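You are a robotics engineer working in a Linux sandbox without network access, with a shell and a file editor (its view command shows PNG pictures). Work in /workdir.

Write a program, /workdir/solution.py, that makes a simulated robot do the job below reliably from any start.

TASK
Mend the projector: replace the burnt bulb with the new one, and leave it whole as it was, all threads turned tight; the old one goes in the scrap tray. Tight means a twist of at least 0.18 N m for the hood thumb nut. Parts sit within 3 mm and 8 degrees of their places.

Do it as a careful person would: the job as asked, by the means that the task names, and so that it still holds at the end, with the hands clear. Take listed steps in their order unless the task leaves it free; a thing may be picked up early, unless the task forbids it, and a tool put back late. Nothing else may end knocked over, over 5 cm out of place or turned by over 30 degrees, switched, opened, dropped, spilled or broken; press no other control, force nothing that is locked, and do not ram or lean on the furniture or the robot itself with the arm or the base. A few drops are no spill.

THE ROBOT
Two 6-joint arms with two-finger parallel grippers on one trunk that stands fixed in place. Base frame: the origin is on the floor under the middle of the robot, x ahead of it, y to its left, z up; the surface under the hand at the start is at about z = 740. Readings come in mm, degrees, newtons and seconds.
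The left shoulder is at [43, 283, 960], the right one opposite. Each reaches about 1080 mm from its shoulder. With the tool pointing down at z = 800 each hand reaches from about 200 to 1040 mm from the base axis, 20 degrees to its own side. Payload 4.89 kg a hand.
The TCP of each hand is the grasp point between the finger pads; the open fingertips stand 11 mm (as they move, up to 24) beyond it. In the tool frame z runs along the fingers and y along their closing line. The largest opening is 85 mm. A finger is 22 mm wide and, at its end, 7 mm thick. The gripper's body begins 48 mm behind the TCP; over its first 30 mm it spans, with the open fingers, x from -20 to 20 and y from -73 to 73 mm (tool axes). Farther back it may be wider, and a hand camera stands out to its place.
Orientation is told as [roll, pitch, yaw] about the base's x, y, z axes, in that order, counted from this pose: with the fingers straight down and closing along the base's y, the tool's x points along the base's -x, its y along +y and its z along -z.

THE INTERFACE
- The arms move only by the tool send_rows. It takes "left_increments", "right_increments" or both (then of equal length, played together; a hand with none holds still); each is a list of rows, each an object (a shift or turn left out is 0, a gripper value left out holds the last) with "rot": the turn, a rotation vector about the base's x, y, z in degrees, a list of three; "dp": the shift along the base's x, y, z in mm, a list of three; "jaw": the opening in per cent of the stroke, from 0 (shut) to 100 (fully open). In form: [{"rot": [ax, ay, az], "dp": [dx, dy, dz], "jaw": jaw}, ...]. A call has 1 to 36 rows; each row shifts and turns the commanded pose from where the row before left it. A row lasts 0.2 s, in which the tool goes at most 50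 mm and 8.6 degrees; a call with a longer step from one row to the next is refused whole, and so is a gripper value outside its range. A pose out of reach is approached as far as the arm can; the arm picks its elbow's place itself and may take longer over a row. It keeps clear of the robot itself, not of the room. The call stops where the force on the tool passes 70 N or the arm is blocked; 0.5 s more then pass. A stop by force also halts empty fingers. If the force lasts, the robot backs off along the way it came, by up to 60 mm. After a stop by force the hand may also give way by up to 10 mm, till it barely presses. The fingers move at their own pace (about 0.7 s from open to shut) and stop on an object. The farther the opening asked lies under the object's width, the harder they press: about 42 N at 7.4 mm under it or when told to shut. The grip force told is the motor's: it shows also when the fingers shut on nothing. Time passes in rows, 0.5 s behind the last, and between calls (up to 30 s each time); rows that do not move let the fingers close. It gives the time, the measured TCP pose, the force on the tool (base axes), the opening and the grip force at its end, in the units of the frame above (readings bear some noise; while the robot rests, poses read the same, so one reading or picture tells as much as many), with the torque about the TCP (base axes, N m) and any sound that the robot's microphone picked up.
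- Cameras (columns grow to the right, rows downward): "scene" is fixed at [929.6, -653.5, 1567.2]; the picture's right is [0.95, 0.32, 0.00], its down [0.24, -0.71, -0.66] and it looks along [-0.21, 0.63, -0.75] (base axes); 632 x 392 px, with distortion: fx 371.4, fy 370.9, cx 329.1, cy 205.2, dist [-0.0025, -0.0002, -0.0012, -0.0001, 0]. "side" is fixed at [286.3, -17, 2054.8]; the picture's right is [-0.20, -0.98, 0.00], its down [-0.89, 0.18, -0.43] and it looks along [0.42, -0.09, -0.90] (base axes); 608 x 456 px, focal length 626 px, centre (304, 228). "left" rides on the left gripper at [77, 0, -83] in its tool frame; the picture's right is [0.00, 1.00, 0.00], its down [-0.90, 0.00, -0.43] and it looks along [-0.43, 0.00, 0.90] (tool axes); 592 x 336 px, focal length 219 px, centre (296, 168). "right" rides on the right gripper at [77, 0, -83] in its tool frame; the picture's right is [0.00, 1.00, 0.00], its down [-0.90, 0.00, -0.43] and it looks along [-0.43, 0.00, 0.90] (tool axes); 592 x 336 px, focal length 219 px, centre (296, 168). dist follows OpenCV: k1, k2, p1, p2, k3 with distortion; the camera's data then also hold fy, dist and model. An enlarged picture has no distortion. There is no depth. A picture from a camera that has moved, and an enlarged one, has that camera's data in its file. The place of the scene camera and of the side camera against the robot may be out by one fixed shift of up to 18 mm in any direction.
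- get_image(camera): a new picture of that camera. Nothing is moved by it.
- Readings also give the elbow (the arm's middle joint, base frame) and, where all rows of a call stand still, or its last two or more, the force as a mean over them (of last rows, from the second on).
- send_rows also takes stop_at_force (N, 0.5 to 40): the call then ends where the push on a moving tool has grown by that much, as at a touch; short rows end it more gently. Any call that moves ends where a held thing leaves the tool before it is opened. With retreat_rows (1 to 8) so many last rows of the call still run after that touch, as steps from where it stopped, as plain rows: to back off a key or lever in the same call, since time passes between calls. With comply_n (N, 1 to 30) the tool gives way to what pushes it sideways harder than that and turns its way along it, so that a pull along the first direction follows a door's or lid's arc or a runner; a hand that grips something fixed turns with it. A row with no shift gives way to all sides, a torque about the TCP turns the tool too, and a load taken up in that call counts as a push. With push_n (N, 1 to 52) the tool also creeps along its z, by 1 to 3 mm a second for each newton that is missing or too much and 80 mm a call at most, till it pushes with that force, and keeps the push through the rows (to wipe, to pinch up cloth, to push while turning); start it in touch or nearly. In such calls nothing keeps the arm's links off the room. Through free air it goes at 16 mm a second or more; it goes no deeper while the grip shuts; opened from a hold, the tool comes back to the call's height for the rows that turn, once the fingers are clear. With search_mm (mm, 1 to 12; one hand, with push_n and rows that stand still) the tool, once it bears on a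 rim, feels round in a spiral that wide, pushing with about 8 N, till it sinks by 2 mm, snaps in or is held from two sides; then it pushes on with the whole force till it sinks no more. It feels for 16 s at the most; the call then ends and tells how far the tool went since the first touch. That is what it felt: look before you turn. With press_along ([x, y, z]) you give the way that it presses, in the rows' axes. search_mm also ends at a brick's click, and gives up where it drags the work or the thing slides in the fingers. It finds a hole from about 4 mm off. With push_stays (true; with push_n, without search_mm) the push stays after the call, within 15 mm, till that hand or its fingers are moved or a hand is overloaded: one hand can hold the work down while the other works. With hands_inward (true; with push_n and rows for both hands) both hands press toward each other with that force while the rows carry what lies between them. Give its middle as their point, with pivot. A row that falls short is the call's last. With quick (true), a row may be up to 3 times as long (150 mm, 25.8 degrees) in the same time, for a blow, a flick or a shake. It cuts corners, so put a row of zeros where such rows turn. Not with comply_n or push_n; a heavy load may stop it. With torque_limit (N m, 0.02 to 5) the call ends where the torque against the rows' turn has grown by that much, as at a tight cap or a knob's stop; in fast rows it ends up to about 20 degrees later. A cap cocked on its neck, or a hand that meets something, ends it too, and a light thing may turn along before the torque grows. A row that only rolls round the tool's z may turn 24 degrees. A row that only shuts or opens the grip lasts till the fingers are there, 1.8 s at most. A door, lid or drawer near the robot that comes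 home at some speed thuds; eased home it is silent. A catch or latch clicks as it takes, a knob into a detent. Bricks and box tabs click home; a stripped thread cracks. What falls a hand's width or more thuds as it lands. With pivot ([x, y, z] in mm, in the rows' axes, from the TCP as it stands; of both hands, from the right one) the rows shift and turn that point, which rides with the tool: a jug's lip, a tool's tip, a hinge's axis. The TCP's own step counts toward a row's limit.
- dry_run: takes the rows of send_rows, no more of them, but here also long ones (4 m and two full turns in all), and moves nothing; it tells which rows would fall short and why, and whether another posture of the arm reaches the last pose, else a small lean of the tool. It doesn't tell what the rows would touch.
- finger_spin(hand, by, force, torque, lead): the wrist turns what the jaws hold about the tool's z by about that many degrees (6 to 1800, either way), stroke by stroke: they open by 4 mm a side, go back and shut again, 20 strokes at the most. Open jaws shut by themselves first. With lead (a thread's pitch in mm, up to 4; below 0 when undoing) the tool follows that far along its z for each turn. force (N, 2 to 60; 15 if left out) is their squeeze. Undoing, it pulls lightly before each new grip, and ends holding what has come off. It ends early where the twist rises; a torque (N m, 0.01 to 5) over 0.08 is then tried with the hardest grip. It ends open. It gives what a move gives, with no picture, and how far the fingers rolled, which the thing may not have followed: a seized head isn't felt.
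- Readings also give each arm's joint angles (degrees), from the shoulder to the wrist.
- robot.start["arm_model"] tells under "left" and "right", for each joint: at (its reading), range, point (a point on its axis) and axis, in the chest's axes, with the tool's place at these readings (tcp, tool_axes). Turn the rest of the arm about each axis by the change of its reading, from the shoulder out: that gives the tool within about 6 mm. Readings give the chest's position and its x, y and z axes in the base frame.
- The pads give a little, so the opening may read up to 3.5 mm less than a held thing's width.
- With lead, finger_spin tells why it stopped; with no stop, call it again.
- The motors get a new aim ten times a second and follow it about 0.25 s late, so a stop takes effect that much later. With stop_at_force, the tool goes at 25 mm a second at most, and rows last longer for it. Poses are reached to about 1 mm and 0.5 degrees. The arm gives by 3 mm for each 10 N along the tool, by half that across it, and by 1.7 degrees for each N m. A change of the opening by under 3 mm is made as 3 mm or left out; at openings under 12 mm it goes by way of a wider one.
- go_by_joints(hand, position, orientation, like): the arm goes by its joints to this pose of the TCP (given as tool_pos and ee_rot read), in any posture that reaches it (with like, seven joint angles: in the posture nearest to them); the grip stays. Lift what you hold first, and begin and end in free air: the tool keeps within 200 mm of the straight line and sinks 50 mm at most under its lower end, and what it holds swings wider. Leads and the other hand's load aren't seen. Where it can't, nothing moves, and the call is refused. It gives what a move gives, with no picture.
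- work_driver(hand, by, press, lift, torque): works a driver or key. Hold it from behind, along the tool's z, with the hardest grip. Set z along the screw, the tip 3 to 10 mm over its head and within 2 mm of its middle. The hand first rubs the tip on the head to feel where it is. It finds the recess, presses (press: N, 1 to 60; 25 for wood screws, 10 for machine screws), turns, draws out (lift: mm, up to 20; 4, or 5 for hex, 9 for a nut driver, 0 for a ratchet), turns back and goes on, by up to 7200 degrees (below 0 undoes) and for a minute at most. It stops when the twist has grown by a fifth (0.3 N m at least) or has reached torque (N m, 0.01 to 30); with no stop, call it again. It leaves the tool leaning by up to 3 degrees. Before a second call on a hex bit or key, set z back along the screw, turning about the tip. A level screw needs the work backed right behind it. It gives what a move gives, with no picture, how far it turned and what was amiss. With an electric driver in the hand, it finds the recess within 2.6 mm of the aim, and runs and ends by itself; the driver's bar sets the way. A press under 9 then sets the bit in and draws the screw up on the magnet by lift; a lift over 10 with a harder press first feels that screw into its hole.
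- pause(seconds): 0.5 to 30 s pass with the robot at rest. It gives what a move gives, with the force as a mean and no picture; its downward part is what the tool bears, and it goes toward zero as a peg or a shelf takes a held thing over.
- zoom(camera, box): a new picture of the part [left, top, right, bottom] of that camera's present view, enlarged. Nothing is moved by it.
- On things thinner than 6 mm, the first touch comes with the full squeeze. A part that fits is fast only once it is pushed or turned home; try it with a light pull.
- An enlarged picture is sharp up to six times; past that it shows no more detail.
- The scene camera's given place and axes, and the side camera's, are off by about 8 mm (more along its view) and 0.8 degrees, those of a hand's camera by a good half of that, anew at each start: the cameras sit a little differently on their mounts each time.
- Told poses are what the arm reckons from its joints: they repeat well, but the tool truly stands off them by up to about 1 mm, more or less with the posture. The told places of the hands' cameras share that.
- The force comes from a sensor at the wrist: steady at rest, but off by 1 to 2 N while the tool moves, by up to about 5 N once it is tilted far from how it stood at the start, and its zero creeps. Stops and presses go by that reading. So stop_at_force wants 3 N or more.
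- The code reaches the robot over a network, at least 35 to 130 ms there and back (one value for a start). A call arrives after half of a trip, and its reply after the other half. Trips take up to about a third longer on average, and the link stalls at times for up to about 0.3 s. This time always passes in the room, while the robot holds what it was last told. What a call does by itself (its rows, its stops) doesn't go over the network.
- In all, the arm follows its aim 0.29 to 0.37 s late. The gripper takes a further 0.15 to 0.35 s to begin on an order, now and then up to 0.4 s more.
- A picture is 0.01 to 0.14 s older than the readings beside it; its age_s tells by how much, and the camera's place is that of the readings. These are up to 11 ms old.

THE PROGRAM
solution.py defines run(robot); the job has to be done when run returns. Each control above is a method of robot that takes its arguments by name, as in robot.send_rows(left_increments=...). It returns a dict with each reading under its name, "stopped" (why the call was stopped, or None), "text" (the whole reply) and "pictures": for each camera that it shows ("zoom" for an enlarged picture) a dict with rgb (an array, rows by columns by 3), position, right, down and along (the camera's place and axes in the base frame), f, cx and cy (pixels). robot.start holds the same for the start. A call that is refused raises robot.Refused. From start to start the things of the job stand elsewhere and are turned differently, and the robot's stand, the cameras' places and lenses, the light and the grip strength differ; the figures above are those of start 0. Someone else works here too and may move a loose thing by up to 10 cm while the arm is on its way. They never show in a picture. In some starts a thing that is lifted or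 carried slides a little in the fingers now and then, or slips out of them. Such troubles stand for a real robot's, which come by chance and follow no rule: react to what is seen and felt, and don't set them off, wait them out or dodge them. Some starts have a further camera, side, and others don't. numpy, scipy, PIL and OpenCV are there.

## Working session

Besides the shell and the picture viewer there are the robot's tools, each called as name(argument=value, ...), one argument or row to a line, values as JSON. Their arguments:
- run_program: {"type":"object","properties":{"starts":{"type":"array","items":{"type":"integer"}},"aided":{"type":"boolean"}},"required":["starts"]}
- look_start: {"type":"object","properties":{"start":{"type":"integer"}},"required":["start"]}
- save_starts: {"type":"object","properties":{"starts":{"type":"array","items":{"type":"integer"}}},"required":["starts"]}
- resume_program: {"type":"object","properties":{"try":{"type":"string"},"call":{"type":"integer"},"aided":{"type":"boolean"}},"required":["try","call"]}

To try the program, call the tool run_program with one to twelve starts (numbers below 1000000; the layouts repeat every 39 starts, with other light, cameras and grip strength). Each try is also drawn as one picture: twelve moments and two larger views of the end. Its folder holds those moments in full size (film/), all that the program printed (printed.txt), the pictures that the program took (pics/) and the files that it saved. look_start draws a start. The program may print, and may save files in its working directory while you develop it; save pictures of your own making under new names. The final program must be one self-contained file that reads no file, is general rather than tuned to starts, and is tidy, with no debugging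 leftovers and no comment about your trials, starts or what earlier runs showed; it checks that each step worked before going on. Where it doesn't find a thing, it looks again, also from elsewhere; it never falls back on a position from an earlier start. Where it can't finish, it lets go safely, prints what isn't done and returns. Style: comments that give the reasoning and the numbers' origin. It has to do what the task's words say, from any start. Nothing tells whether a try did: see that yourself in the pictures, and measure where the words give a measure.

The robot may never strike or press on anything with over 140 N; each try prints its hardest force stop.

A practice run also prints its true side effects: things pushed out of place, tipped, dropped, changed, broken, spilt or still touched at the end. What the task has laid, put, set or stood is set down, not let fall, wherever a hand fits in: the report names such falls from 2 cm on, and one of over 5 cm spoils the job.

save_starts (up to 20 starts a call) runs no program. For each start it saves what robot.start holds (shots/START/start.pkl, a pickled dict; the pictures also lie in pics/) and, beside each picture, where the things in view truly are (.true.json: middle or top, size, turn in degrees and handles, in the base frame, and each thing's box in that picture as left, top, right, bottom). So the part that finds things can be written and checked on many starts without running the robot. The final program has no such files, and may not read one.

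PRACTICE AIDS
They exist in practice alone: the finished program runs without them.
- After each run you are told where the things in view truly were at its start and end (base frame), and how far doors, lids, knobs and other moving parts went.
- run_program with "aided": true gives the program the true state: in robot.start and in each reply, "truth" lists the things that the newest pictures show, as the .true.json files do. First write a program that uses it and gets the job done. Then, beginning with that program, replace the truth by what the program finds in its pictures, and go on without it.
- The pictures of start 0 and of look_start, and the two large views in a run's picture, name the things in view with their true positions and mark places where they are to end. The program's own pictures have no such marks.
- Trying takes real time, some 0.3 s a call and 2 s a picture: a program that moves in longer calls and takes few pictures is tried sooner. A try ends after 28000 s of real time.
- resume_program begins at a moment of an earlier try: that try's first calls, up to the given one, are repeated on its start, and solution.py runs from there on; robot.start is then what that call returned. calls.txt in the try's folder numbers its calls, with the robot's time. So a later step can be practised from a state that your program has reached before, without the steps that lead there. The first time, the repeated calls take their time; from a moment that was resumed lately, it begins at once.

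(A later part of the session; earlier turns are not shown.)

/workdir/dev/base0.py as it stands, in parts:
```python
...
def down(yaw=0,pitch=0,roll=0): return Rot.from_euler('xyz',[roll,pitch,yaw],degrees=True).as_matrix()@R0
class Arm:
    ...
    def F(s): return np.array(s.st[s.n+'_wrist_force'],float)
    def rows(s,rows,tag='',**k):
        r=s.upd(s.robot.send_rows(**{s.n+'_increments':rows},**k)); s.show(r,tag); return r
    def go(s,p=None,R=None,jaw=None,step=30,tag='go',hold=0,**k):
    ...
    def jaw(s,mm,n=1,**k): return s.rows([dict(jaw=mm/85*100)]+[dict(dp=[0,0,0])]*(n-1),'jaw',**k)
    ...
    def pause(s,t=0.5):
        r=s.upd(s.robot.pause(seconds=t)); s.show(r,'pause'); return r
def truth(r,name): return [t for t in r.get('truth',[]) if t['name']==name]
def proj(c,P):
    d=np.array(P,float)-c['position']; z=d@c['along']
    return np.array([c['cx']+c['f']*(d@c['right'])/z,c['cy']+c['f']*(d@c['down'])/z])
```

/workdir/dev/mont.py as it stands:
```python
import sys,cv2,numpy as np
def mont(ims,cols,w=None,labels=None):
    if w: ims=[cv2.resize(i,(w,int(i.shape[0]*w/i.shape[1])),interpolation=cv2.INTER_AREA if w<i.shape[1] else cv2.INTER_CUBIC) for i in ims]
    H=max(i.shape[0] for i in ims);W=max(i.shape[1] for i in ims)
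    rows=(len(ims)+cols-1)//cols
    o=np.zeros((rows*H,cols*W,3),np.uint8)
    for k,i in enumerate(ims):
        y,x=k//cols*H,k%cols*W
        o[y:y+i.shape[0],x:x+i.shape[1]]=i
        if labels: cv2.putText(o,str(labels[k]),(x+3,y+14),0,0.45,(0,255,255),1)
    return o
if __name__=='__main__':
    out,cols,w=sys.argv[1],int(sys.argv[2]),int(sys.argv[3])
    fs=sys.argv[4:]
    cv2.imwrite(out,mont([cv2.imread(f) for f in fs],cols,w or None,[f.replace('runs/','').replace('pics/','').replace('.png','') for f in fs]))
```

```bash
cd /workdir; cut -c1-200 runs/004_start0/printed.txt | head -60
```

```text
go t 4.6 left [805.7, -2.9, 980.5] [0.1, 0.0, -150.2] F [0.0, 0.5, -0.2] T [-0.08, 0.0, -0.01] gap 37.9 0.0 stop None []
pause t 5.7 left [805.4, -2.8, 980.4] [0.0, 0.0, -150.1] F [0.1, 0.3, -0.1] T [-0.06, 0.02, -0.01] gap 37.9 0.1 stop None []
pause t 8.2 left [805.4, -2.8, 980.4] [0.0, 0.0, -150.1] F [-0.1, 0.4, 0.0] T [-0.07, -0.01, -0.01] gap 37.9 0.1 stop None []
go t 9.1 left [806.0, -1.3, 980.4] [0.0, 0.0, -150.1] F [-0.3, 0.5, 0.5] T [-0.08, -0.04, 0.0] gap 37.9 0.1 stop None []
go t 10.0 left [806.1, -2.5, 979.5] [0.0, 0.0, -150.1] F [0.3, 0.5, 0.1] T [-0.09, 0.03, 0.01] gap 37.9 0.1 stop None []
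small t 10.9 left [806.2, -2.5, 979.4] [0.0, 0.0, -150.1] F [0.1, 0.4, -0.2] T [-0.07, 0.01, 0.0] gap 37.9 0.0 stop None []
small t 11.8 left [806.2, -2.5, 979.4] [0.0, 0.0, -150.1] F [0.2, 0.4, -0.4] T [-0.08, 0.02, 0.0] gap 37.9 0.1 stop None []
small t 12.7 left [806.2, -2.5, 979.5] [0.0, 0.0, -150.1] F [0.4, 0.4, 0.3] T [-0.07, 0.06, 0.0] gap 37.9 0.1 stop None []
small t 13.6 left [806.2, -2.5, 979.4] [0.0, 0.0, -150.1] F [0.4, 0.4, -0.2] T [-0.07, 0.06, 0.0] gap 37.9 0.0 stop None []
small t 14.6 left [806.2, -2.5, 979.4] [0.0, 0.0, -150.1] F [0.4, 0.6, 0.0] T [-0.1, 0.05, 0.0] gap 37.9 0.1 stop None []
small t 15.5 left [806.2, -2.5, 979.4] [0.0, 0.0, -150.1] F [0.3, 0.7, -0.2] T [-0.12, 0.03, 0.01] gap 37.9 0.0 stop None []
small t 16.4 left [806.2, -2.5, 979.4] [0.0, 0.0, -150.1] F [0.3, 0.5, 0.0] T [-0.09, 0.04, 0.01] gap 37.9 0.0 stop None []
small t 17.3 left [806.2, -2.5, 979.4] [0.0, 0.0, -150.1] F [0.5, 0.5, 0.0] T [-0.08, 0.07, 0.01] gap 37.9 0.0 stop None []
go t 19.6 left [805.8, -1.9, 895.3] [0.0, 0.0, -149.6] F [1.1, -1.1, 0.2] T [0.15, 0.15, 0.01] gap 37.9 0.1 stop None []
go t 20.9 left [805.8, -1.9, 895.4] [0.0, 0.0, -150.1] F [1.1, -0.8, 0.2] T [0.1, 0.14, 0.0] gap 37.9 0.0 stop None []
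[20.5, 57.3, 0.0, 40.3, 97.7, 90.0, -129.6] 11.44502067565918 time: 20.9
left_tool_pos: [805.8, -1.9, 895.4]
left_ee_rot: [0.0, 0.0, -150.1]
left_wrist_force: [1.1, -0.8, 0.2]
left_mean force: [1.11, -0.7, 0.03]
left_wrist_torque: [0.1, 0.14, 0.0]
left_finger_gap: 37.9
left_finger_force: 0.0
left_joint angles: [20.5, 57.3, 0.0, 40.3, 97.7, 90.0, -129.6]
left_elbow: [393.1, 288.0, 1188.9]
right_tool_pos: [653.0, -389.0, 1110.4]
right_ee_rot: [-0.1, 0.0, 0.0]
right_wrist_force: [-0.1, -0.5, 0.2]
right_mean force: [0.06, -0.42, 0.21]
right_wrist_torque: [0.07, -0.03, -0.01]
right_finger_gap: 85.2
right_finger_force: 0.0
right_joint angles: [-10.0, 11.8, 0.0, 81.6, 93.5, 90.1, -10.0]
right_elbow: [147.0, -428.0, 1376.0]
left joints allow a turn about the tool's z of: [40.0, -300.0]
chest position: [-0.2, -0.2, 959.9]
chest axes: [[1.0, 0.0, 0.0], [0.0, 1.0, 0.0], [0.0, 0.0, 1.0]]
jaw t 23.3 left [806.1, -2.1, 894.4] [0.0, 0.0, -150.1] F [-0.2, -0.2, 0.9] T [-0.05, 0.0, -0.04] gap 25.9 40.6 stop None []
turn t 27.9 left [806.0, -1.6, 895.3] [0.0, -0.1, 149.7] F [-0.6, -1.6, -2.6] T [0.22, -0.05, 0.03] gap 25.9 40.8 stop None []
pull t 29.2 left [806.0, -1.6, 895.3] [0.0, -0.1, 149.7] F [-1.1, -1.6, -8.5] T [0.25, -0.04, 0.03] gap 25.9 40.6 stop None []
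back t 34.6 left [806.5, -1.8, 896.1] [-0.1, -0.2, -150.1] F [0.2, -0.3, 0.4] T [0.03, 0.01, 0.01] gap 36.5 0.3 stop None []
29.80282711982727
jaw t 36.8 left [806.5, -1.8, 896.1] [-0.1, -0.2, -150.1] F [0.1, -0.2, 0.3] T [0.02, -0.02, 0.02] gap 25.9 41.1 stop None []
turn t 40.5 left [806.2, -2.0, 896.8] [-0.1, -0.1, 149.9] F [-0.1, -0.7, -0.5] T [0.12, 0.0, -0.02] gap 25.9 40.7 stop None []
pull t 41.8 left [806.2, -2.0, 896.8] [-0.1, -0.1, 149.9] F [-0.5, -0.6, -6.2] T [0.09, -0.01, 0.01] gap 25.9 41.2 stop None []
back t 46.3 left [806.1, -2.0, 897.8] [-0.1, -0.1, -150.2] F [0.2, -0.6, 0.1] T [0.07, 0.02, 0.0] gap 36.7 0.1 stop None []
45.48719620704651
jaw t 48.3 left [806.1, -2.1, 898.0] [-0.1, -0.1, -150.2] F [0.1, -0.4, 0.0] T [0.05, 0.02, 0.0] gap 25.9 41.5 stop None []
turn t 52.2 left [806.1, -1.8, 898.4] [-0.1, -0.1, 149.9] F [-0.4, -0.7, -2.4] T [0.09, -0.01, -0.02] gap 25.9 41.2 stop None []
pull t 53.5 left [806.1, -1.8, 898.4] [-0.1, -0.1, 149.9] F [-0.9, -0.5, -8.0] T [0.08, -0.08, -0.01] gap 25.9 41.8 stop None []
back t 58.0 left [806.5, -2.1, 899.4] [0.0, -0.1, -150.3] F [0.0, -0.4, -0.6] T [0.04, -0.03, 0.0] gap 36.0 0.0 stop None []
59.75181031227112
jaw t 60.2 left [806.4, -1.9, 899.4] [-0.1, -0.1, -150.3] F [0.3, -0.4, -0.4] T [0.07, 0.02, 0.0] gap 25.9 40.9 stop None []
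turn t 63.9 left [806.2, -1.8, 900.2] [-0.1, -0.1, 149.9] F [-0.1, -0.1, -2.1] T [0.01, 0.0, -0.02] gap 25.9 40.7 stop None []
pull t 65.2 left [806.2, -1.8, 900.2] [-0.1, -0.1, 149.9] F [-0.3, -0.2, -5.4] T [0.05, 0.02, 0.0] gap 25.9 40.7 stop None []
back t 69.7 left [806.5, -1.8, 900.7] [0.0, -0.1, -150.2] F [-0.2, -0.7, 0.4] T [0.11, -0.04, 0.0] gap 36.0 0.1 stop None []
72.89108514785767
jaw t 71.9 left [806.5, -2.0, 900.7] [0.0, -0.1, -150.3] F [0.1, -0.7, 0.7] T [0.11, -0.01, 0.0] gap 25.9 41.6 stop None []
turn t 75.6 left [806.5, -1.7, 901.6] [-0.1, -0.2, 149.9] F [-0.3, 0.0, -3.3] T [0.04, -0.06, -0.01] gap 25.9 41.5 stop None []
pull t 76.9 left [806.5, -1.7, 901.6] [-0.1, -0.2, 149.9] F [-0.6, 0.1, -6.8] T [0.02, -0.04, 0.01] gap 25.9 41.5 stop None []
```

```bash
cd /workdir; tail -2 runs/004_start0/calls.txt; cat >> dev/base0.py <<'E'
def zoom(robot,cam,P,k=4):
    r=robot.get_image(camera=cam); c=r['pictures'][cam]; u,v=proj(c,P); H,W=c['rgb'].shape[:2]
    w,h=W/k/2,H/k/2
    u=np.clip(u,w,W-w);v=np.clip(v,h,H-h)
    robot.zoom(camera=cam,box=[int(u-w),int(v-h),int(u+w),int(v+h)])
    return r
E
cat dev/base0.py > solution.py; cat >> solution.py <<'E'
import time
def run(robot):
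    st=dict(robot.start); L=Arm(robot,'left',st); Rr=Arm(robot,'right',st)
    L.pause()
    L.go([700,300,938],down(75))
    L.go([700,300,785],down(0))
    zoom(robot,'left',L.p+[0,0,-15])
    L.go([700,300,755],step=1,stop_at_force=3)
    L.jaw(45,2)
    L.go([700,300,800],down(0))
    r=zoom(robot,'left',[700,300,750]); print(truth(r,'hood thumb nut'))
    L.go([700,300,940],down(-75),jaw=38)
    n=[854,106]
    L.go([n[0],n[1],940],down(-150))
    L.go([n[0],n[1],895],down(-150),step=15,hold=2)
    for i in range(18):
        r=L.rows([dict(jaw=18/.85)]+[dict(rot=[0,0,23],dp=[0,0,23/360])]*14+([dict(dp=[0,0,2]),dict(),dict()] if i>4 else []),'turn')
        if i>4 and L.F[2]>-2.5: break
        L.rows(([dict(dp=[0,0,-2])] if i>4 else [])+[dict(jaw=36/.85)]+[dict(rot=[0,0,-23])]*14,'back')
    L.go(L.p+[0,0,30],step=5,stop_at_force=6)
    L.go([700,370,938],down(75))
    L.go([700,370,785],down(0))
    L.go([700,370,755],step=2,stop_at_force=3)
    L.jaw(60,2)
    L.go([700,370,940],down(0))
    L.go([830,52,940],down(0))
    r=zoom(robot,'left',[830,52,880],2); print(r['truth'])
    r=zoom(robot,'left',[806,-2,870],6)
    L.go([830,52,893],down(0),step=10)
    L.jaw(20,3)
    zoom(robot,'left',[830,52,880],2)
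    L.go([830,52,920],down(0),step=3,stop_at_force=15); L.pause()
    zoom(robot,'scene',[830,52,880],3)
    L.go([830,52,1010],down(0),step=5,stop_at_force=15); L.pause()
    r=zoom(robot,'scene',[830,52,880],3); print(r['truth'])
    zoom(robot,'left',[830,52,980],2)
    L.go([600,200,1010],down(0),step=20)
    L.go([600,200,875],down(0),step=20)
    L.go([600,200,840],down(0),step=2,stop_at_force=4); L.pause()
    L.jaw(70,2)
    L.go([600,200,950],down(0),step=20)
    r=zoom(robot,'left',[600,200,840],2); print(r['truth'])
    L.go([830,52,950],down(0))
    r=zoom(robot,'left',[830,52,820],3); print(r['truth'])
    r=zoom(robot,'scene',[830,52,820],5)
    L.go([700,300,950],down(0))
    r=zoom(robot,'side',[830,52,820],5)
E
```

```text
48 113.8 s send_rows
49 113.9 s get_image
```

resume_program(
  try="004_start0",
  call=49,
  aided=true,
)

```text
start 0: the program ran to its end; ended at 241 s after 67 calls; force stops 0; side effects: none; picture: runs/005_start0/film.png
truly, at the start (base frame, mm): lamp hood middle [830.0, 52.0, 830.0], turned -90.0 degrees; new bulb middle [671.0, -256.0, 752.0], turned -125.0 degrees; hood thumb nut middle [854.0, 106.0, 876.0], turned -90.0 degrees; hood thumb nut middle [806.0, -2.0, 876.0], turned -90.0 degrees; scrap tray top [950.0, -316.0, 744.0], turned -68.0 degrees
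truly, at the end (base frame, mm): lamp chimney middle [830.0, 52.0, 812.0], turned -90.0 degrees; lamp hood middle [601.0, 200.0, 797.0], turned -90.0 degrees; new bulb middle [671.0, -256.0, 752.0], turned -125.0 degrees; hood thumb nut middle [701.0, 370.0, 749.0], turned -167.0 degrees; hood thumb nut middle [700.0, 300.0, 749.0], turned 9.0 degrees; burnt bulb middle [830.0, 52.0, 806.0], turned -90.0 degrees; scrap tray top [950.0, -316.0, 744.0], turned -68.0 degrees; projector body middle [830.0, -10.0, 809.0], turned -90.0 degrees
 [156.0, 94.0, 115.0], 'yaw': -90.0, 'tilt': 0, 'foot_top_z': [740.0, 855.0]}, {'name': 'new bulb', 'centre': [671.0, -256.0, 752.0], 'size': [25.0, 25.0, 68.0], 'yaw': -125.0, 'tilt': 90, 'foot_top_z': [740.0, 765.0]}, {'name': 'hood thumb nut', 'centre': [701.0, 370.0, 749.0], 'size': [26.0, 26.0, 18.0], 'yaw': -167.0, 'tilt': 0, 'foot_top_z': [740.0, 758.0]}, {'name': 'hood thumb nut', 'centre': [700.0, 300.0, 749.0], 'size': [26.0, 26.0, 18.0], 'yaw': 9.0, 'tilt': 0, 'foot_top_z': [740.0, 758.0]}, {'name': 'burnt bulb', 'centre': [830.0, 52.0, 806.0], 'size': [25.0, 25.0, 68.0], 'yaw': -90.0, 'tilt': 0, 'foot_top_z': [772.0, 840.0]}, {'name': 'scrap tray', 'top': [950.0, -316.0, 744.0], 'size': [124.0, 104.0], 'yaw': -68.0}, {'name': 'projector body', 'centre': [830.0, -10.0, 809.0], 'size': [290.0, 140.0, 139.0], 'yaw': -90.0, 'tilt': 0, 'foot_top_z': [740.0, 879.0]}]
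go t 238.2 left [829.9, 52.3, 950.3] [0.1, 0.1, 0.0] F [1.2, -0.3, 0.4] T [0.04, 0.18, 0.0] gap 70.3 0.0 stop None []
[{'name': 'lamp chimney', 'centre': [830.0, 52.0, 812.0], 'size': [44.0, 44.0, 80.0], 'yaw': -90.0, 'tilt': 0, 'foot_top_z': [772.0, 852.0]}, {'name': 'lamp hood', 'centre': [601.0, 200.0, 797.0], 'size': [156.0, 94.0, 115.0], 'yaw': -90.0, 'tilt': 0, 'foot_top_z': [740.0, 855.0]}, {'name': 'new bulb', 'centre': [671.0, -256.0, 752.0], 'size': [25.0, 25.0, 68.0], 'yaw': -125.0, 'tilt': 90, 'foot_top_z': [740.0, 765.0]}, {'name': 'hood thumb nut', 'centre': [701.0, 370.0, 749.0], 'size': [26.0, 26.0, 18.0], 'yaw': -167.0, 'tilt': 0, 'foot_top_z': [740.0, 758.0]}, {'name': 'hood thumb nut', 'centre': [700.0, 300.0, 749.0], 'size': [26.0, 26.0, 18.0], 'yaw': 9.0, 'tilt': 0, 'foot_top_z': [740.0, 758.0]}, {'name': 'burnt bulb', 'centre': [830.0, 52.0, 806.0], 'size': [25.0, 25.0, 68.0], 'yaw': -90.0, 'tilt': 0, 'foot_top_z': [772.0, 840.0]}, {'name': 'scrap tray', 'top': [950.0, -316.0, 744.0], 'size': [124.0, 104.0], 'yaw': -68.0}, {'name': 'projector body', 'centre': [830.0, -10.0, 809.0], 'size': [290.0, 140.0, 139.0], 'yaw': -90.0, 'tilt': 0, 'foot_top_z': [740.0, 879.0]}, {'name': 'leaflet', 'centre': [1080.0, 66.0, 873.0], 'size': [420.0, 193.0, 265.0], 'yaw': -83.0, 'tilt': 0, 'foot_top_z': [740.0, 1005.0]}, {'name': 'scrap tray', 'centre': [950.0, -316.0, 754.0], 'size': [130.0, 110.0, 28.0], 'yaw': -68.0, 'tilt': 0, 'foot_top_z': [740.0, 768.0]}]
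go t 241.1 left [700.4, 300.0, 950.4] [-0.1, -0.2, -0.1] F [1.3, 0.2, 0.1] T [-0.02, 0.18, 0.0] gap 70.3 0.0 stop None []
```

```bash
cd /workdir; d=$(ls -d runs/005*); cut -c1-170 $d/printed.txt | grep -v '^\[' | tail -n +20; ls $d/pics | grep png | tr '\n' ' '
```

```text
turn t 183.2 left [855.5, 106.4, 904.0] [0.4, 0.4, 163.3] F [3.8, -6.6, -3.5] T [-0.08, -0.17, -0.02] gap 25.7 41.6 stop None []
back t 187.6 left [854.5, 108.5, 903.6] [0.3, 0.0, -158.9] F [-0.5, -0.1, -0.1] T [-0.01, -0.08, -0.01] gap 36.5 0.0 stop None []
turn t 192.5 left [854.9, 106.7, 906.5] [0.7, 0.4, 163.2] F [2.5, -3.3, -0.5] T [-0.15, 0.01, 0.0] gap 25.2 33.2 stop None []
go t 194.4 left [854.6, 108.4, 937.4] [0.5, 0.3, 162.9] F [0.5, -0.1, -1.6] T [-0.01, 0.04, -0.01] gap 25.2 32.7 stop None []
go t 197.4 left [699.3, 370.3, 938.6] [-0.2, 0.1, 75.3] F [0.7, -0.7, 0.1] T [0.09, 0.1, -0.01] gap 25.2 33.3 stop None []
go t 200.1 left [700.7, 370.3, 783.9] [0.0, -0.2, -0.1] F [0.8, -0.3, -0.9] T [0.02, 0.1, 0.01] gap 25.2 33.0 stop None []
go t 202.5 left [700.5, 370.1, 771.8] [0.0, -0.2, 0.0] F [0.6, -0.7, 1.0] T [0.07, 0.05, 0.01] gap 25.2 33.1 stop stopped in row 9 (left hand): the force on the tool chan
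jaw t 204.2 left [700.5, 370.1, 771.8] [0.0, -0.2, 0.0] F [0.3, -0.8, 0.5] T [0.09, 0.02, 0.0] gap 60.5 0.1 stop None []
go t 206.1 left [700.0, 370.2, 939.9] [0.0, -0.2, 0.0] F [0.3, -0.6, -0.1] T [0.06, 0.02, -0.03] gap 60.5 0.0 stop None []
go t 209.2 left [829.1, 51.4, 939.5] [0.2, 0.0, 0.0] F [0.6, 0.2, -0.5] T [-0.05, 0.08, 0.0] gap 60.5 0.2 stop None []
go t 211.1 left [830.3, 52.1, 893.7] [0.1, -0.1, 0.0] F [0.3, -0.1, 0.7] T [0.01, 0.03, 0.01] gap 60.5 0.0 stop None []
jaw t 213.0 left [830.3, 52.1, 893.7] [0.0, 0.4, 0.0] F [0.0, -0.6, 0.0] T [0.12, -0.01, -0.01] gap 36.0 41.8 stop None []
go t 215.6 left [830.5, 52.1, 918.8] [0.1, -0.1, 0.0] F [0.1, -0.5, -2.8] T [0.04, 0.01, -0.01] gap 36.0 42.0 stop None []
pause t 216.7 left [830.5, 52.1, 918.7] [0.1, -0.1, 0.0] F [-0.2, -0.6, -2.8] T [0.06, -0.03, -0.02] gap 36.0 41.9 stop None []
go t 221.3 left [831.1, 52.3, 1010.6] [-0.3, -0.2, 0.0] F [0.9, -0.5, -2.9] T [0.05, 0.13, -0.01] gap 36.0 41.9 stop None []
pause t 222.3 left [831.1, 52.3, 1010.6] [-0.4, -0.2, 0.0] F [0.7, -0.2, -2.7] T [0.01, 0.1, -0.01] gap 36.0 41.8 stop None []
go t 226.1 left [599.2, 199.3, 1010.4] [0.1, 0.0, 0.0] F [0.7, 0.1, -2.8] T [-0.01, 0.09, -0.01] gap 36.0 41.6 stop None []
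go t 228.2 left [600.2, 199.8, 875.2] [0.1, 0.0, 0.0] F [0.0, 0.0, -2.5] T [-0.01, -0.01, 0.02] gap 36.0 42.0 stop None []
go t 230.7 left [600.7, 200.2, 861.0] [0.0, 0.0, 0.0] F [-0.5, -0.6, -1.7] T [0.07, -0.08, 0.0] gap 36.0 41.7 stop stopped in row 10 (left hand): the force on the tool ch
pause t 231.8 left [600.8, 200.1, 861.2] [0.1, 0.0, 0.0] F [-0.6, -0.4, -1.5] T [0.06, -0.08, 0.0] gap 36.0 42.0 stop None []
jaw t 233.5 left [600.8, 200.1, 861.3] [0.1, 0.0, 0.0] F [-0.2, -0.4, 0.7] T [0.06, -0.04, 0.0] gap 70.3 0.0 stop None []
go t 235.2 left [599.5, 199.7, 949.3] [-0.1, 0.2, 0.0] F [-0.2, 0.0, -0.5] T [-0.01, -0.03, -0.01] gap 70.3 0.0 stop None []
go t 238.2 left [829.9, 52.3, 950.3] [0.1, 0.1, 0.0] F [1.2, -0.3, 0.4] T [0.04, 0.18, 0.0] gap 70.3 0.0 stop None []
go t 241.1 left [700.4, 300.0, 950.4] [-0.1, -0.2, -0.1] F [1.3, 0.2, 0.1] T [-0.02, 0.18, 0.0] gap 70.3 0.0 stop None []
069_left.png 074_left.png 075_zoom.png 080_left.png 081_zoom.png 113_left.png 114_zoom.png 115_left.png 116_zoom.png 119_left.png 120_zoom.png 124_scene.png 125_zoom.png 128_scene.png 129_zoom.png 130_left.png 131_zoom.png 139_left.png 140_zoom.png 142_left.png 143_zoom.png 144_scene.png 145_zoom.png 147_side.png 148_zoom.png 
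```

```bash
cd /workdir; cut -c1-150 runs/005_start0/printed.txt | grep -v '^\[' | sed -n 8,20p; rm tmp/*.png; python3 dev/mont.py tmp/a.png 3 0 runs/005_start0/pics/{075,081,114,116,120,131,140,142,143}*.png; python3 dev/mont.py tmp/b.png 2 0 runs/005_start0/pics/{125,129,145,148}*.png
```

```text
go t 132.5 left [853.5, 106.2, 939.4] [-0.2, 0.1, -149.9] F [0.3, -0.7, 0.0] T [0.09, 0.02, 0.01] gap 38.4 0.1 stop None []
go t 134.2 left [854.1, 106.2, 895.9] [-0.1, 0.1, -149.8] F [0.4, -0.8, 1.5] T [0.09, 0.05, 0.01] gap 38.4 0.0 stop None []
turn t 138.3 left [854.2, 106.2, 896.6] [0.1, 0.1, 163.4] F [-1.7, -3.0, -0.6] T [0.33, -0.04, -0.03] gap 25.9 41.1 stop None []
back t 142.4 left [854.8, 107.7, 897.2] [0.3, 0.1, -159.1] F [0.0, -0.2, -0.4] T [0.02, -0.02, 0.01] gap 36.0 0.1 stop None []
turn t 146.8 left [855.1, 106.2, 898.1] [0.4, 0.5, 163.1] F [2.2, -6.3, -0.4] T [0.18, -0.28, -0.03] gap 25.7 41.2 stop None []
back t 151.3 left [854.8, 107.9, 898.5] [0.3, 0.1, -159.1] F [0.1, -0.4, 0.3] T [0.06, 0.01, 0.0] gap 36.7 0.1 stop None []
turn t 155.4 left [855.2, 106.2, 899.3] [0.5, 0.5, 163.0] F [4.0, -5.9, -0.5] T [0.04, 0.09, -0.02] gap 25.2 33.1 stop None []
back t 159.9 left [854.7, 108.1, 899.6] [0.4, 0.1, -159.0] F [-0.1, -0.8, -0.2] T [0.11, -0.02, -0.01] gap 36.5 0.0 stop None []
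turn t 164.2 left [855.4, 106.3, 900.8] [0.4, 0.5, 163.3] F [3.6, -6.4, -0.2] T [0.26, -0.02, -0.02] gap 25.7 40.4 stop None []
back t 169.0 left [854.7, 108.0, 900.9] [0.2, 0.2, -159.0] F [0.7, 0.2, 0.0] T [-0.05, 0.09, -0.01] gap 35.5 0.0 stop None []
turn t 173.6 left [855.4, 106.0, 901.9] [0.4, 0.4, 163.3] F [3.7, -5.3, -0.6] T [-0.1, -0.08, -0.03] gap 25.9 41.5 stop None []
back t 178.5 left [854.9, 108.0, 903.1] [0.5, 0.2, -159.2] F [0.5, -0.1, 0.2] T [0.0, 0.04, 0.0] gap 36.0 0.0 stop None []
turn t 183.2 left [855.5, 106.4, 904.0] [0.4, 0.4, 163.3] F [3.8, -6.6, -3.5] T [-0.08, -0.17, -0.02] gap 25.7 41.6 stop None []
```

View /workdir/tmp/a.png

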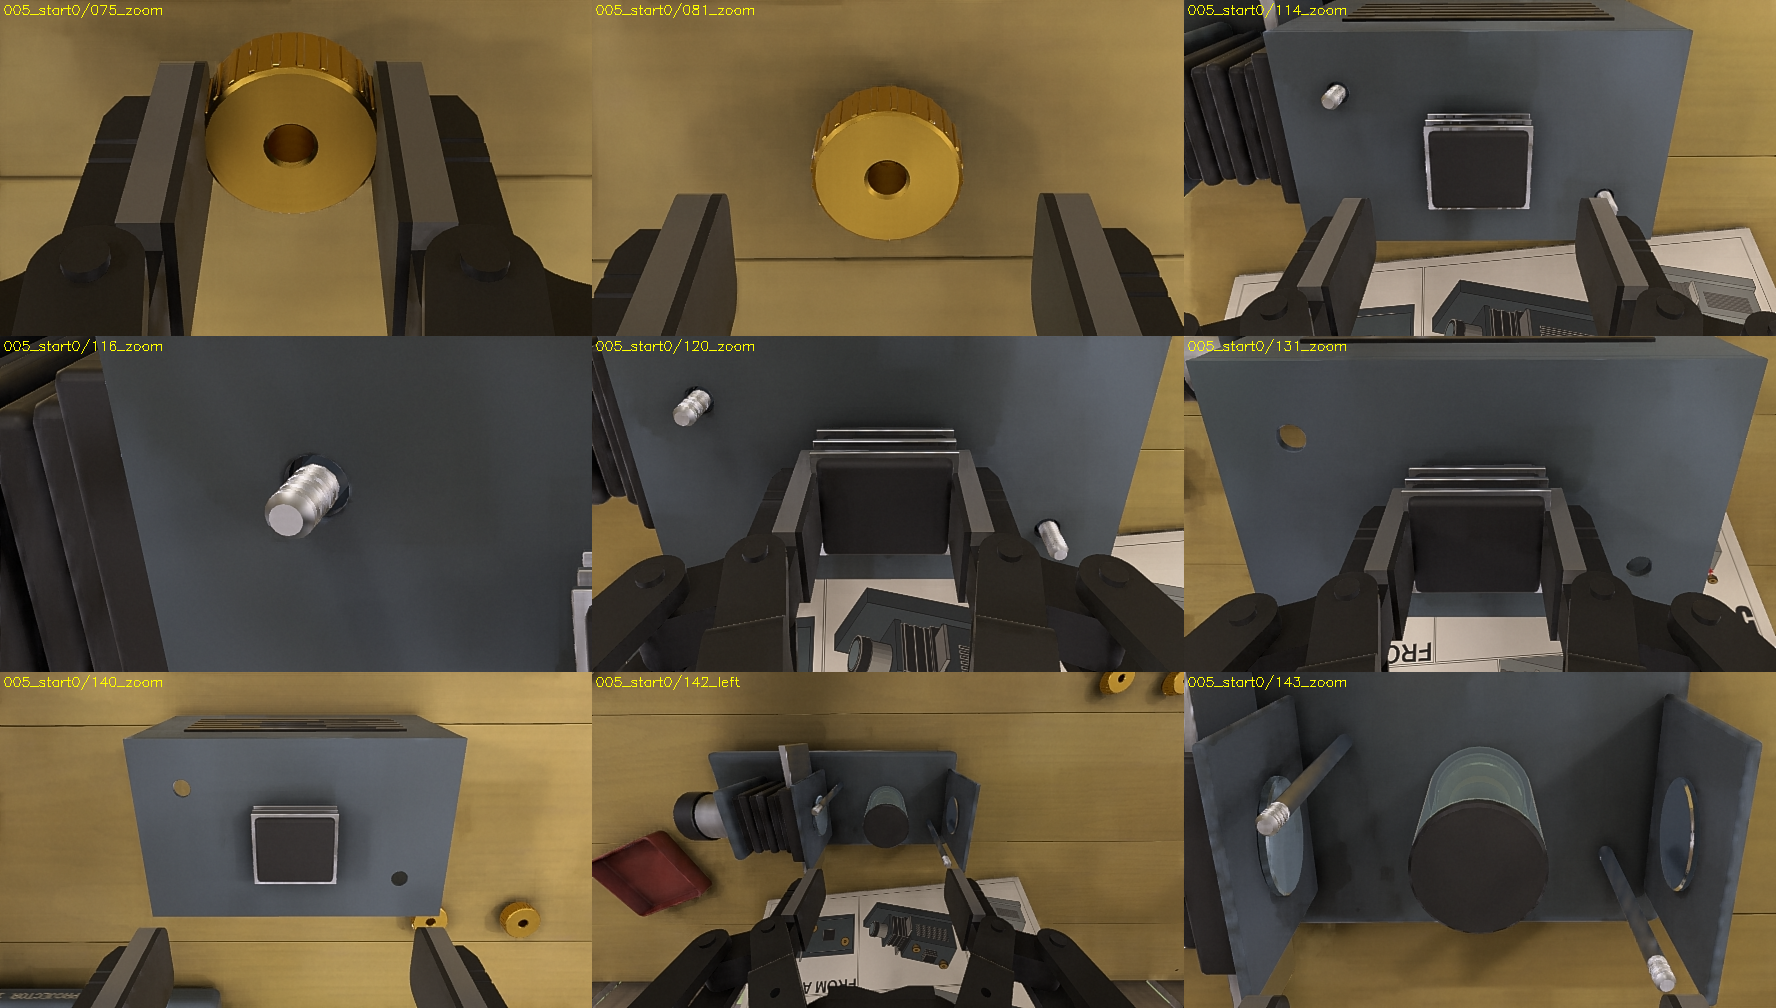

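View /workdir/tmp/b.png

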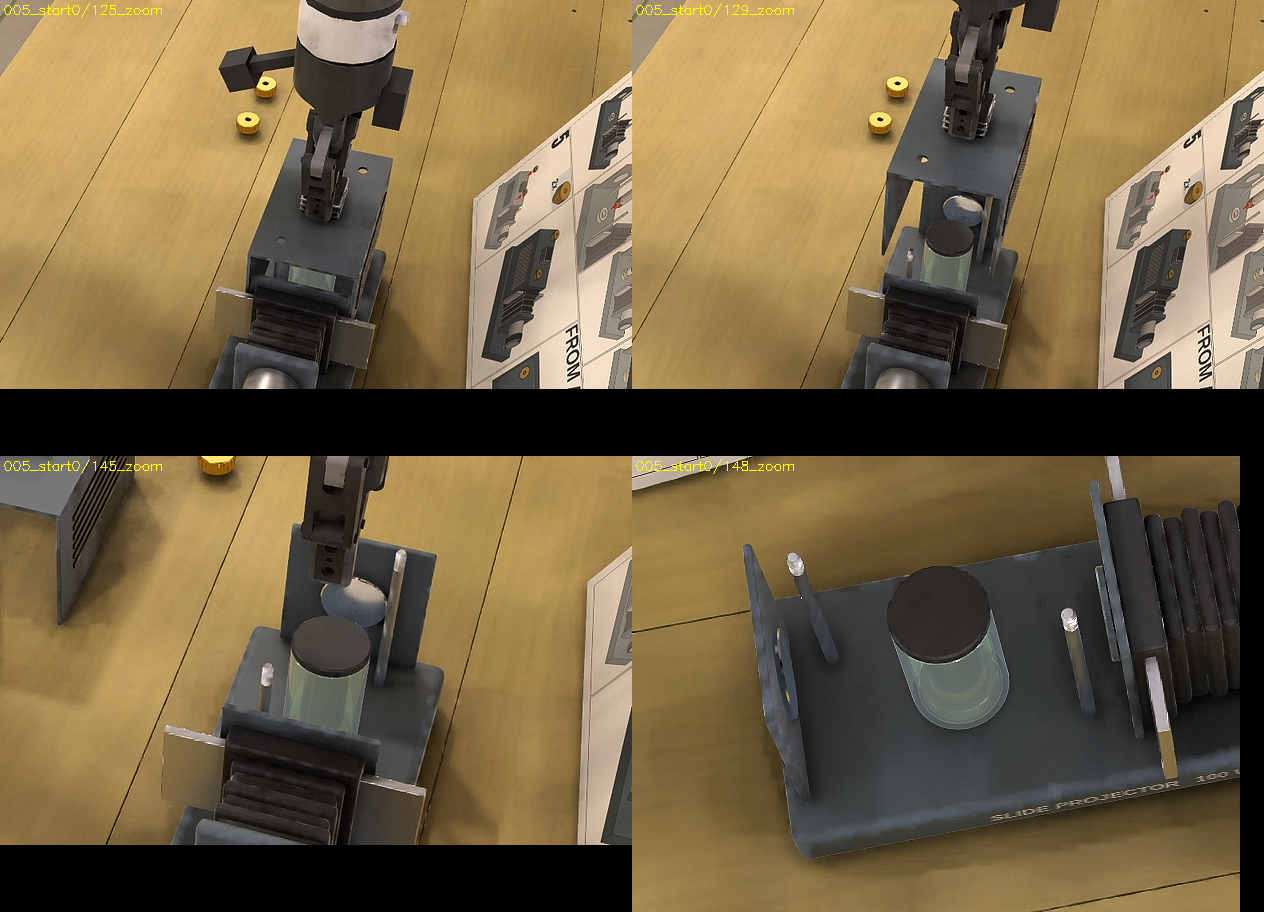

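```bash
cd /workdir; tail -1 runs/005_start0/calls.txt; cat dev/base0.py > solution.py; cat >> solution.py <<'E'
def T(r,*names):
    for n in names:
        for t in truth(r,n): print('   ',n,t.get('centre'),t['yaw'],t.get('tilt'))
def run(robot):
    st=dict(robot.start); L=Arm(robot,'left',st); Rr=Arm(robot,'right',st)
    L.pause()
    L.go([830,52,930],down(66),jaw=58)
    L.go([830,52,850],down(66),step=10,hold=1)
    L.jaw(41,3)
    zoom(robot,'left',L.p,3)
    L.go([830,52,925],step=5,stop_at_force=15);L.pause()
    r=zoom(robot,'left',L.p-[0,0,20],3); T(r,'lamp chimney','burnt bulb')
    L.go([680,52,925],down(66))
    L.go([680,52,830],down(66))
    L.go([680,52,805],step=2,stop_at_force=3)
    L.jaw(60,2)
    L.go([680,52,880])
    r=zoom(robot,'left',[680,52,790],3); T(r,'lamp chimney','burnt bulb')
    L.go([680,52,910],down(30))
    L.go([830,52,910],down(0))
    r=zoom(robot,'left',[830,52,810],4)
    L.go([830,52,910],down(66),jaw=40)
    L.go([830,52,832],down(66),step=10,hold=1)
    L.jaw(15,3)
    r=zoom(robot,'left',[830,52,810],3)
    for i in range(14):
        L.rows([dict(dp=[0,0,1.5])],'pull')
    r=zoom(robot,'left',[830,52,810],3); T(r,'projector body','burnt bulb')
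    r=zoom(robot,'scene',[830,52,800],5); T(r,'projector body','burnt bulb')
E
```

```text
116 241.2 s zoom
```

resume_program(
  try="005_start0",
  call=116,
  aided=true,
)

```text
start 0: the program ran to its end; ended at 279 s after 44 calls; force stops 1, the hardest at 86 N; side effects: pj base was pushed out of place; picture: runs/006_start0/film.png
truly, at the start (base frame, mm): lamp hood middle [830.0, 52.0, 830.0], turned -90.0 degrees; new bulb middle [671.0, -256.0, 752.0], turned -125.0 degrees; hood thumb nut middle [854.0, 106.0, 876.0], turned -90.0 degrees; hood thumb nut middle [806.0, -2.0, 876.0], turned -90.0 degrees; scrap tray top [950.0, -316.0, 744.0], turned -68.0 degrees
truly, at the end (base frame, mm): lamp hood middle [609.0, 194.0, 831.0], turned -90.0 degrees; new bulb middle [671.0, -256.0, 752.0], turned -125.0 degrees; hood thumb nut middle [634.0, 247.0, 881.0], turned 26.0 degrees; hood thumb nut middle [700.0, 300.0, 749.0], turned 38.0 degrees; scrap tray top [950.0, -316.0, 744.0], turned -68.0 degrees; projector body middle [610.0, 131.0, 809.0], turned -90.0 degrees; leaflet middle [1080.0, 66.0, 873.0], turned -83.0 degrees; scrap tray middle [950.0, -316.0, 754.0], turned -68.0 degrees
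 51.7, 830.8] [0.0, -0.1, 65.8] F [1.0, 0.2, 0.4] T [-0.05, 0.15, 0.0] gap 15.1 0.1 stop None ['stops so far: 1, the hardest at 86 N']
pull t 267.3 left [829.9, 51.7, 833.0] [0.0, -0.1, 65.8] F [1.1, -0.1, 0.0] T [0.0, 0.14, -0.01] gap 15.1 0.1 stop None ['stops so far: 1, the hardest at 86 N']
pull t 268.2 left [829.9, 51.9, 834.3] [0.0, -0.1, 65.8] F [0.8, 0.3, 0.0] T [-0.07, 0.1, -0.01] gap 15.1 0.1 stop None ['stops so far: 1, the hardest at 86 N']
pull t 269.1 left [829.8, 51.8, 836.1] [0.0, -0.1, 65.8] F [0.7, 0.3, 0.0] T [-0.06, 0.1, 0.0] gap 15.1 0.2 stop None ['stops so far: 1, the hardest at 86 N']
pull t 270.0 left [829.8, 51.8, 837.2] [0.0, -0.1, 65.8] F [0.5, 0.5, -0.5] T [-0.09, 0.07, -0.01] gap 15.1 0.0 stop None ['stops so far: 1, the hardest at 86 N']
pull t 270.9 left [829.9, 51.5, 838.5] [0.0, -0.1, 65.8] F [0.5, 0.2, 0.1] T [-0.05, 0.07, -0.02] gap 15.1 0.2 stop None ['stops so far: 1, the hardest at 86 N']
pull t 271.8 left [829.8, 51.8, 840.6] [0.0, -0.1, 65.8] F [0.6, -0.3, -0.4] T [0.03, 0.08, -0.02] gap 15.1 0.1 stop None ['stops so far: 1, the hardest at 86 N']
pull t 272.7 left [829.7, 51.6, 841.6] [0.0, -0.1, 65.8] F [0.8, 0.3, -0.1] T [-0.07, 0.1, -0.02] gap 15.1 0.0 stop None ['stops so far: 1, the hardest at 86 N']
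pull t 273.6 left [829.8, 51.5, 843.8] [0.0, -0.1, 65.8] F [0.7, 0.3, 0.0] T [-0.06, 0.09, 0.0] gap 15.1 0.1 stop None ['stops so far: 1, the hardest at 86 N']
pull t 274.5 left [829.7, 51.6, 844.7] [0.0, -0.1, 65.8] F [0.3, 0.3, -0.2] T [-0.05, 0.04, -0.02] gap 15.1 0.1 stop None ['stops so far: 1, the hardest at 86 N']
pull t 275.4 left [829.9, 52.2, 846.3] [0.0, -0.1, 65.8] F [0.4, 0.1, 0.5] T [-0.01, 0.06, -0.02] gap 15.1 0.2 stop None ['stops so far: 1, the hardest at 86 N']
pull t 276.3 left [829.5, 52.1, 847.8] [0.0, -0.1, 65.8] F [1.2, 0.0, 0.1] T [-0.01, 0.16, -0.01] gap 15.1 0.1 stop None ['stops so far: 1, the hardest at 86 N']
pull t 277.2 left [829.6, 52.2, 849.5] [0.0, -0.1, 65.8] F [1.1, -0.1, 0.2] T [-0.01, 0.15, -0.01] gap 15.1 0.1 stop None ['stops so far: 1, the hardest at 86 N']
pull t 278.2 left [829.6, 52.1, 850.4] [0.0, -0.1, 65.8] F [1.0, 0.5, -0.5] T [-0.09, 0.13, -0.02] gap 15.1 0.0 stop None ['stops so far: 1, the hardest at 86 N']
pull t 279.1 left [829.5, 52.1, 852.5] [0.0, -0.1, 65.8] F [0.9, 0.1, -0.1] T [-0.03, 0.12, -0.02] gap 15.1 0.0 stop None ['stops so far: 1, the hardest at 86 N']
    projector body [610.0, 131.0, 809.0] -90.0 0
    projector body [610.0, 131.0, 809.0] -90.0 0
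```

```bash
cd /workdir; d=$(ls -d runs/006*); cut -c1-170 $d/printed.txt | head -22;  rm tmp/*.png; python3 dev/mont.py tmp/a.png 3 0 $d/pics/*zoom.png
```

```text
pause t 236.4 left [713.1, 294.6, 981.8] [-0.9, -2.9, 0.7] F [-0.1, -0.3, 0.2] T [0.04, -0.03, 0.0] gap 70.3 0.1 stop None ['stops so far: 1, the hardest at 86 N']
go t 239.1 left [829.2, 51.4, 929.6] [0.1, -0.1, 66.0] F [0.3, 0.0, 0.4] T [-0.02, 0.03, 0.0] gap 58.3 0.1 stop None ['stops so far: 1, the hardest at 86 N']
go t 241.6 left [830.4, 52.8, 850.2] [0.0, 0.0, 65.9] F [0.7, 0.0, 0.3] T [-0.02, 0.11, 0.0] gap 58.3 0.1 stop None ['stops so far: 1, the hardest at 86 N']
jaw t 243.3 left [830.4, 52.9, 850.0] [-0.3, 0.2, 65.9] F [0.1, 0.4, 0.4] T [-0.06, 0.01, 0.0] gap 41.5 0.0 stop None ['stops so far: 1, the hardest at 86 N']
go t 247.3 left [830.6, 51.4, 925.1] [-0.3, 0.2, 65.9] F [-0.7, 0.1, -0.6] T [-0.03, -0.11, 0.0] gap 41.5 0.1 stop None ['stops so far: 1, the hardest at 86 N']
pause t 248.4 left [830.5, 51.4, 924.9] [-0.3, 0.2, 65.9] F [-0.5, 0.1, -0.8] T [-0.02, -0.08, -0.02] gap 41.5 0.2 stop None ['stops so far: 1, the hardest at 86 N']
go t 250.4 left [679.4, 51.7, 924.3] [-0.1, -0.2, 66.0] F [0.3, 0.0, 0.4] T [0.01, 0.05, -0.01] gap 41.5 0.0 stop None ['stops so far: 1, the hardest at 86 N']
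go t 251.9 left [681.2, 51.8, 836.2] [0.2, 0.0, 66.0] F [-0.1, 0.8, 13.0] T [-0.03, 0.43, -0.02] gap 42.0 2.1 stop None ['stops so far: 1, the hardest at 86 N']
go t 252.9 left [681.0, 51.8, 836.1] [0.5, 0.3, 66.0] F [-0.3, 0.1, 2.5] T [-0.03, -0.01, -0.01] gap 41.5 0.2 stop stopped in row 2 (left hand): the force on the tool cha
jaw t 254.6 left [683.0, 50.9, 836.2] [0.0, -0.1, 66.1] F [7.7, -3.2, -1.7] T [-0.01, 0.07, 0.06] gap 59.3 0.1 stop None ['stops so far: 1, the hardest at 86 N']
go t 255.7 left [677.9, 53.2, 879.5] [0.0, -0.1, 66.0] F [0.6, -0.2, -0.2] T [0.01, 0.08, -0.01] gap 60.5 0.1 stop None ['stops so far: 1, the hardest at 86 N']
go t 257.5 left [679.8, 52.2, 910.5] [0.1, 0.1, 30.1] F [0.8, 0.6, -0.7] T [-0.08, 0.12, 0.0] gap 60.5 0.1 stop None ['stops so far: 1, the hardest at 86 N']
go t 259.4 left [829.7, 52.6, 909.1] [0.1, 0.0, 0.1] F [0.4, 0.0, 0.4] T [-0.03, 0.05, 0.01] gap 60.5 0.1 stop None ['stops so far: 1, the hardest at 86 N']
go t 262.0 left [829.9, 51.5, 911.0] [0.0, -0.1, 65.9] F [0.1, 0.0, -0.7] T [-0.02, 0.0, -0.01] gap 40.3 0.2 stop None ['stops so far: 1, the hardest at 86 N']
go t 264.6 left [830.2, 51.7, 831.9] [0.0, -0.1, 65.8] F [0.2, 0.0, 0.6] T [-0.01, 0.02, -0.01] gap 40.3 0.0 stop None ['stops so far: 1, the hardest at 86 N']
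jaw t 266.3 left [829.9, 51.7, 830.8] [0.0, -0.1, 65.8] F [1.0, 0.2, 0.4] T [-0.05, 0.15, 0.0] gap 15.1 0.1 stop None ['stops so far: 1, the hardest at 86 N']
pull t 267.3 left [829.9, 51.7, 833.0] [0.0, -0.1, 65.8] F [1.1, -0.1, 0.0] T [0.0, 0.14, -0.01] gap 15.1 0.1 stop None ['stops so far: 1, the hardest at 86 N']
pull t 268.2 left [829.9, 51.9, 834.3] [0.0, -0.1, 65.8] F [0.8, 0.3, 0.0] T [-0.07, 0.1, -0.01] gap 15.1 0.1 stop None ['stops so far: 1, the hardest at 86 N']
pull t 269.1 left [829.8, 51.8, 836.1] [0.0, -0.1, 65.8] F [0.7, 0.3, 0.0] T [-0.06, 0.1, 0.0] gap 15.1 0.2 stop None ['stops so far: 1, the hardest at 86 N']
pull t 270.0 left [829.8, 51.8, 837.2] [0.0, -0.1, 65.8] F [0.5, 0.5, -0.5] T [-0.09, 0.07, -0.01] gap 15.1 0.0 stop None ['stops so far: 1, the hardest at 86 N']
pull t 270.9 left [829.9, 51.5, 838.5] [0.0, -0.1, 65.8] F [0.5, 0.2, 0.1] T [-0.05, 0.07, -0.02] gap 15.1 0.2 stop None ['stops so far: 1, the hardest at 86 N']
pull t 271.8 left [829.8, 51.8, 840.6] [0.0, -0.1, 65.8] F [0.6, -0.3, -0.4] T [0.03, 0.08, -0.02] gap 15.1 0.1 stop None ['stops so far: 1, the hardest at 86 N']
```

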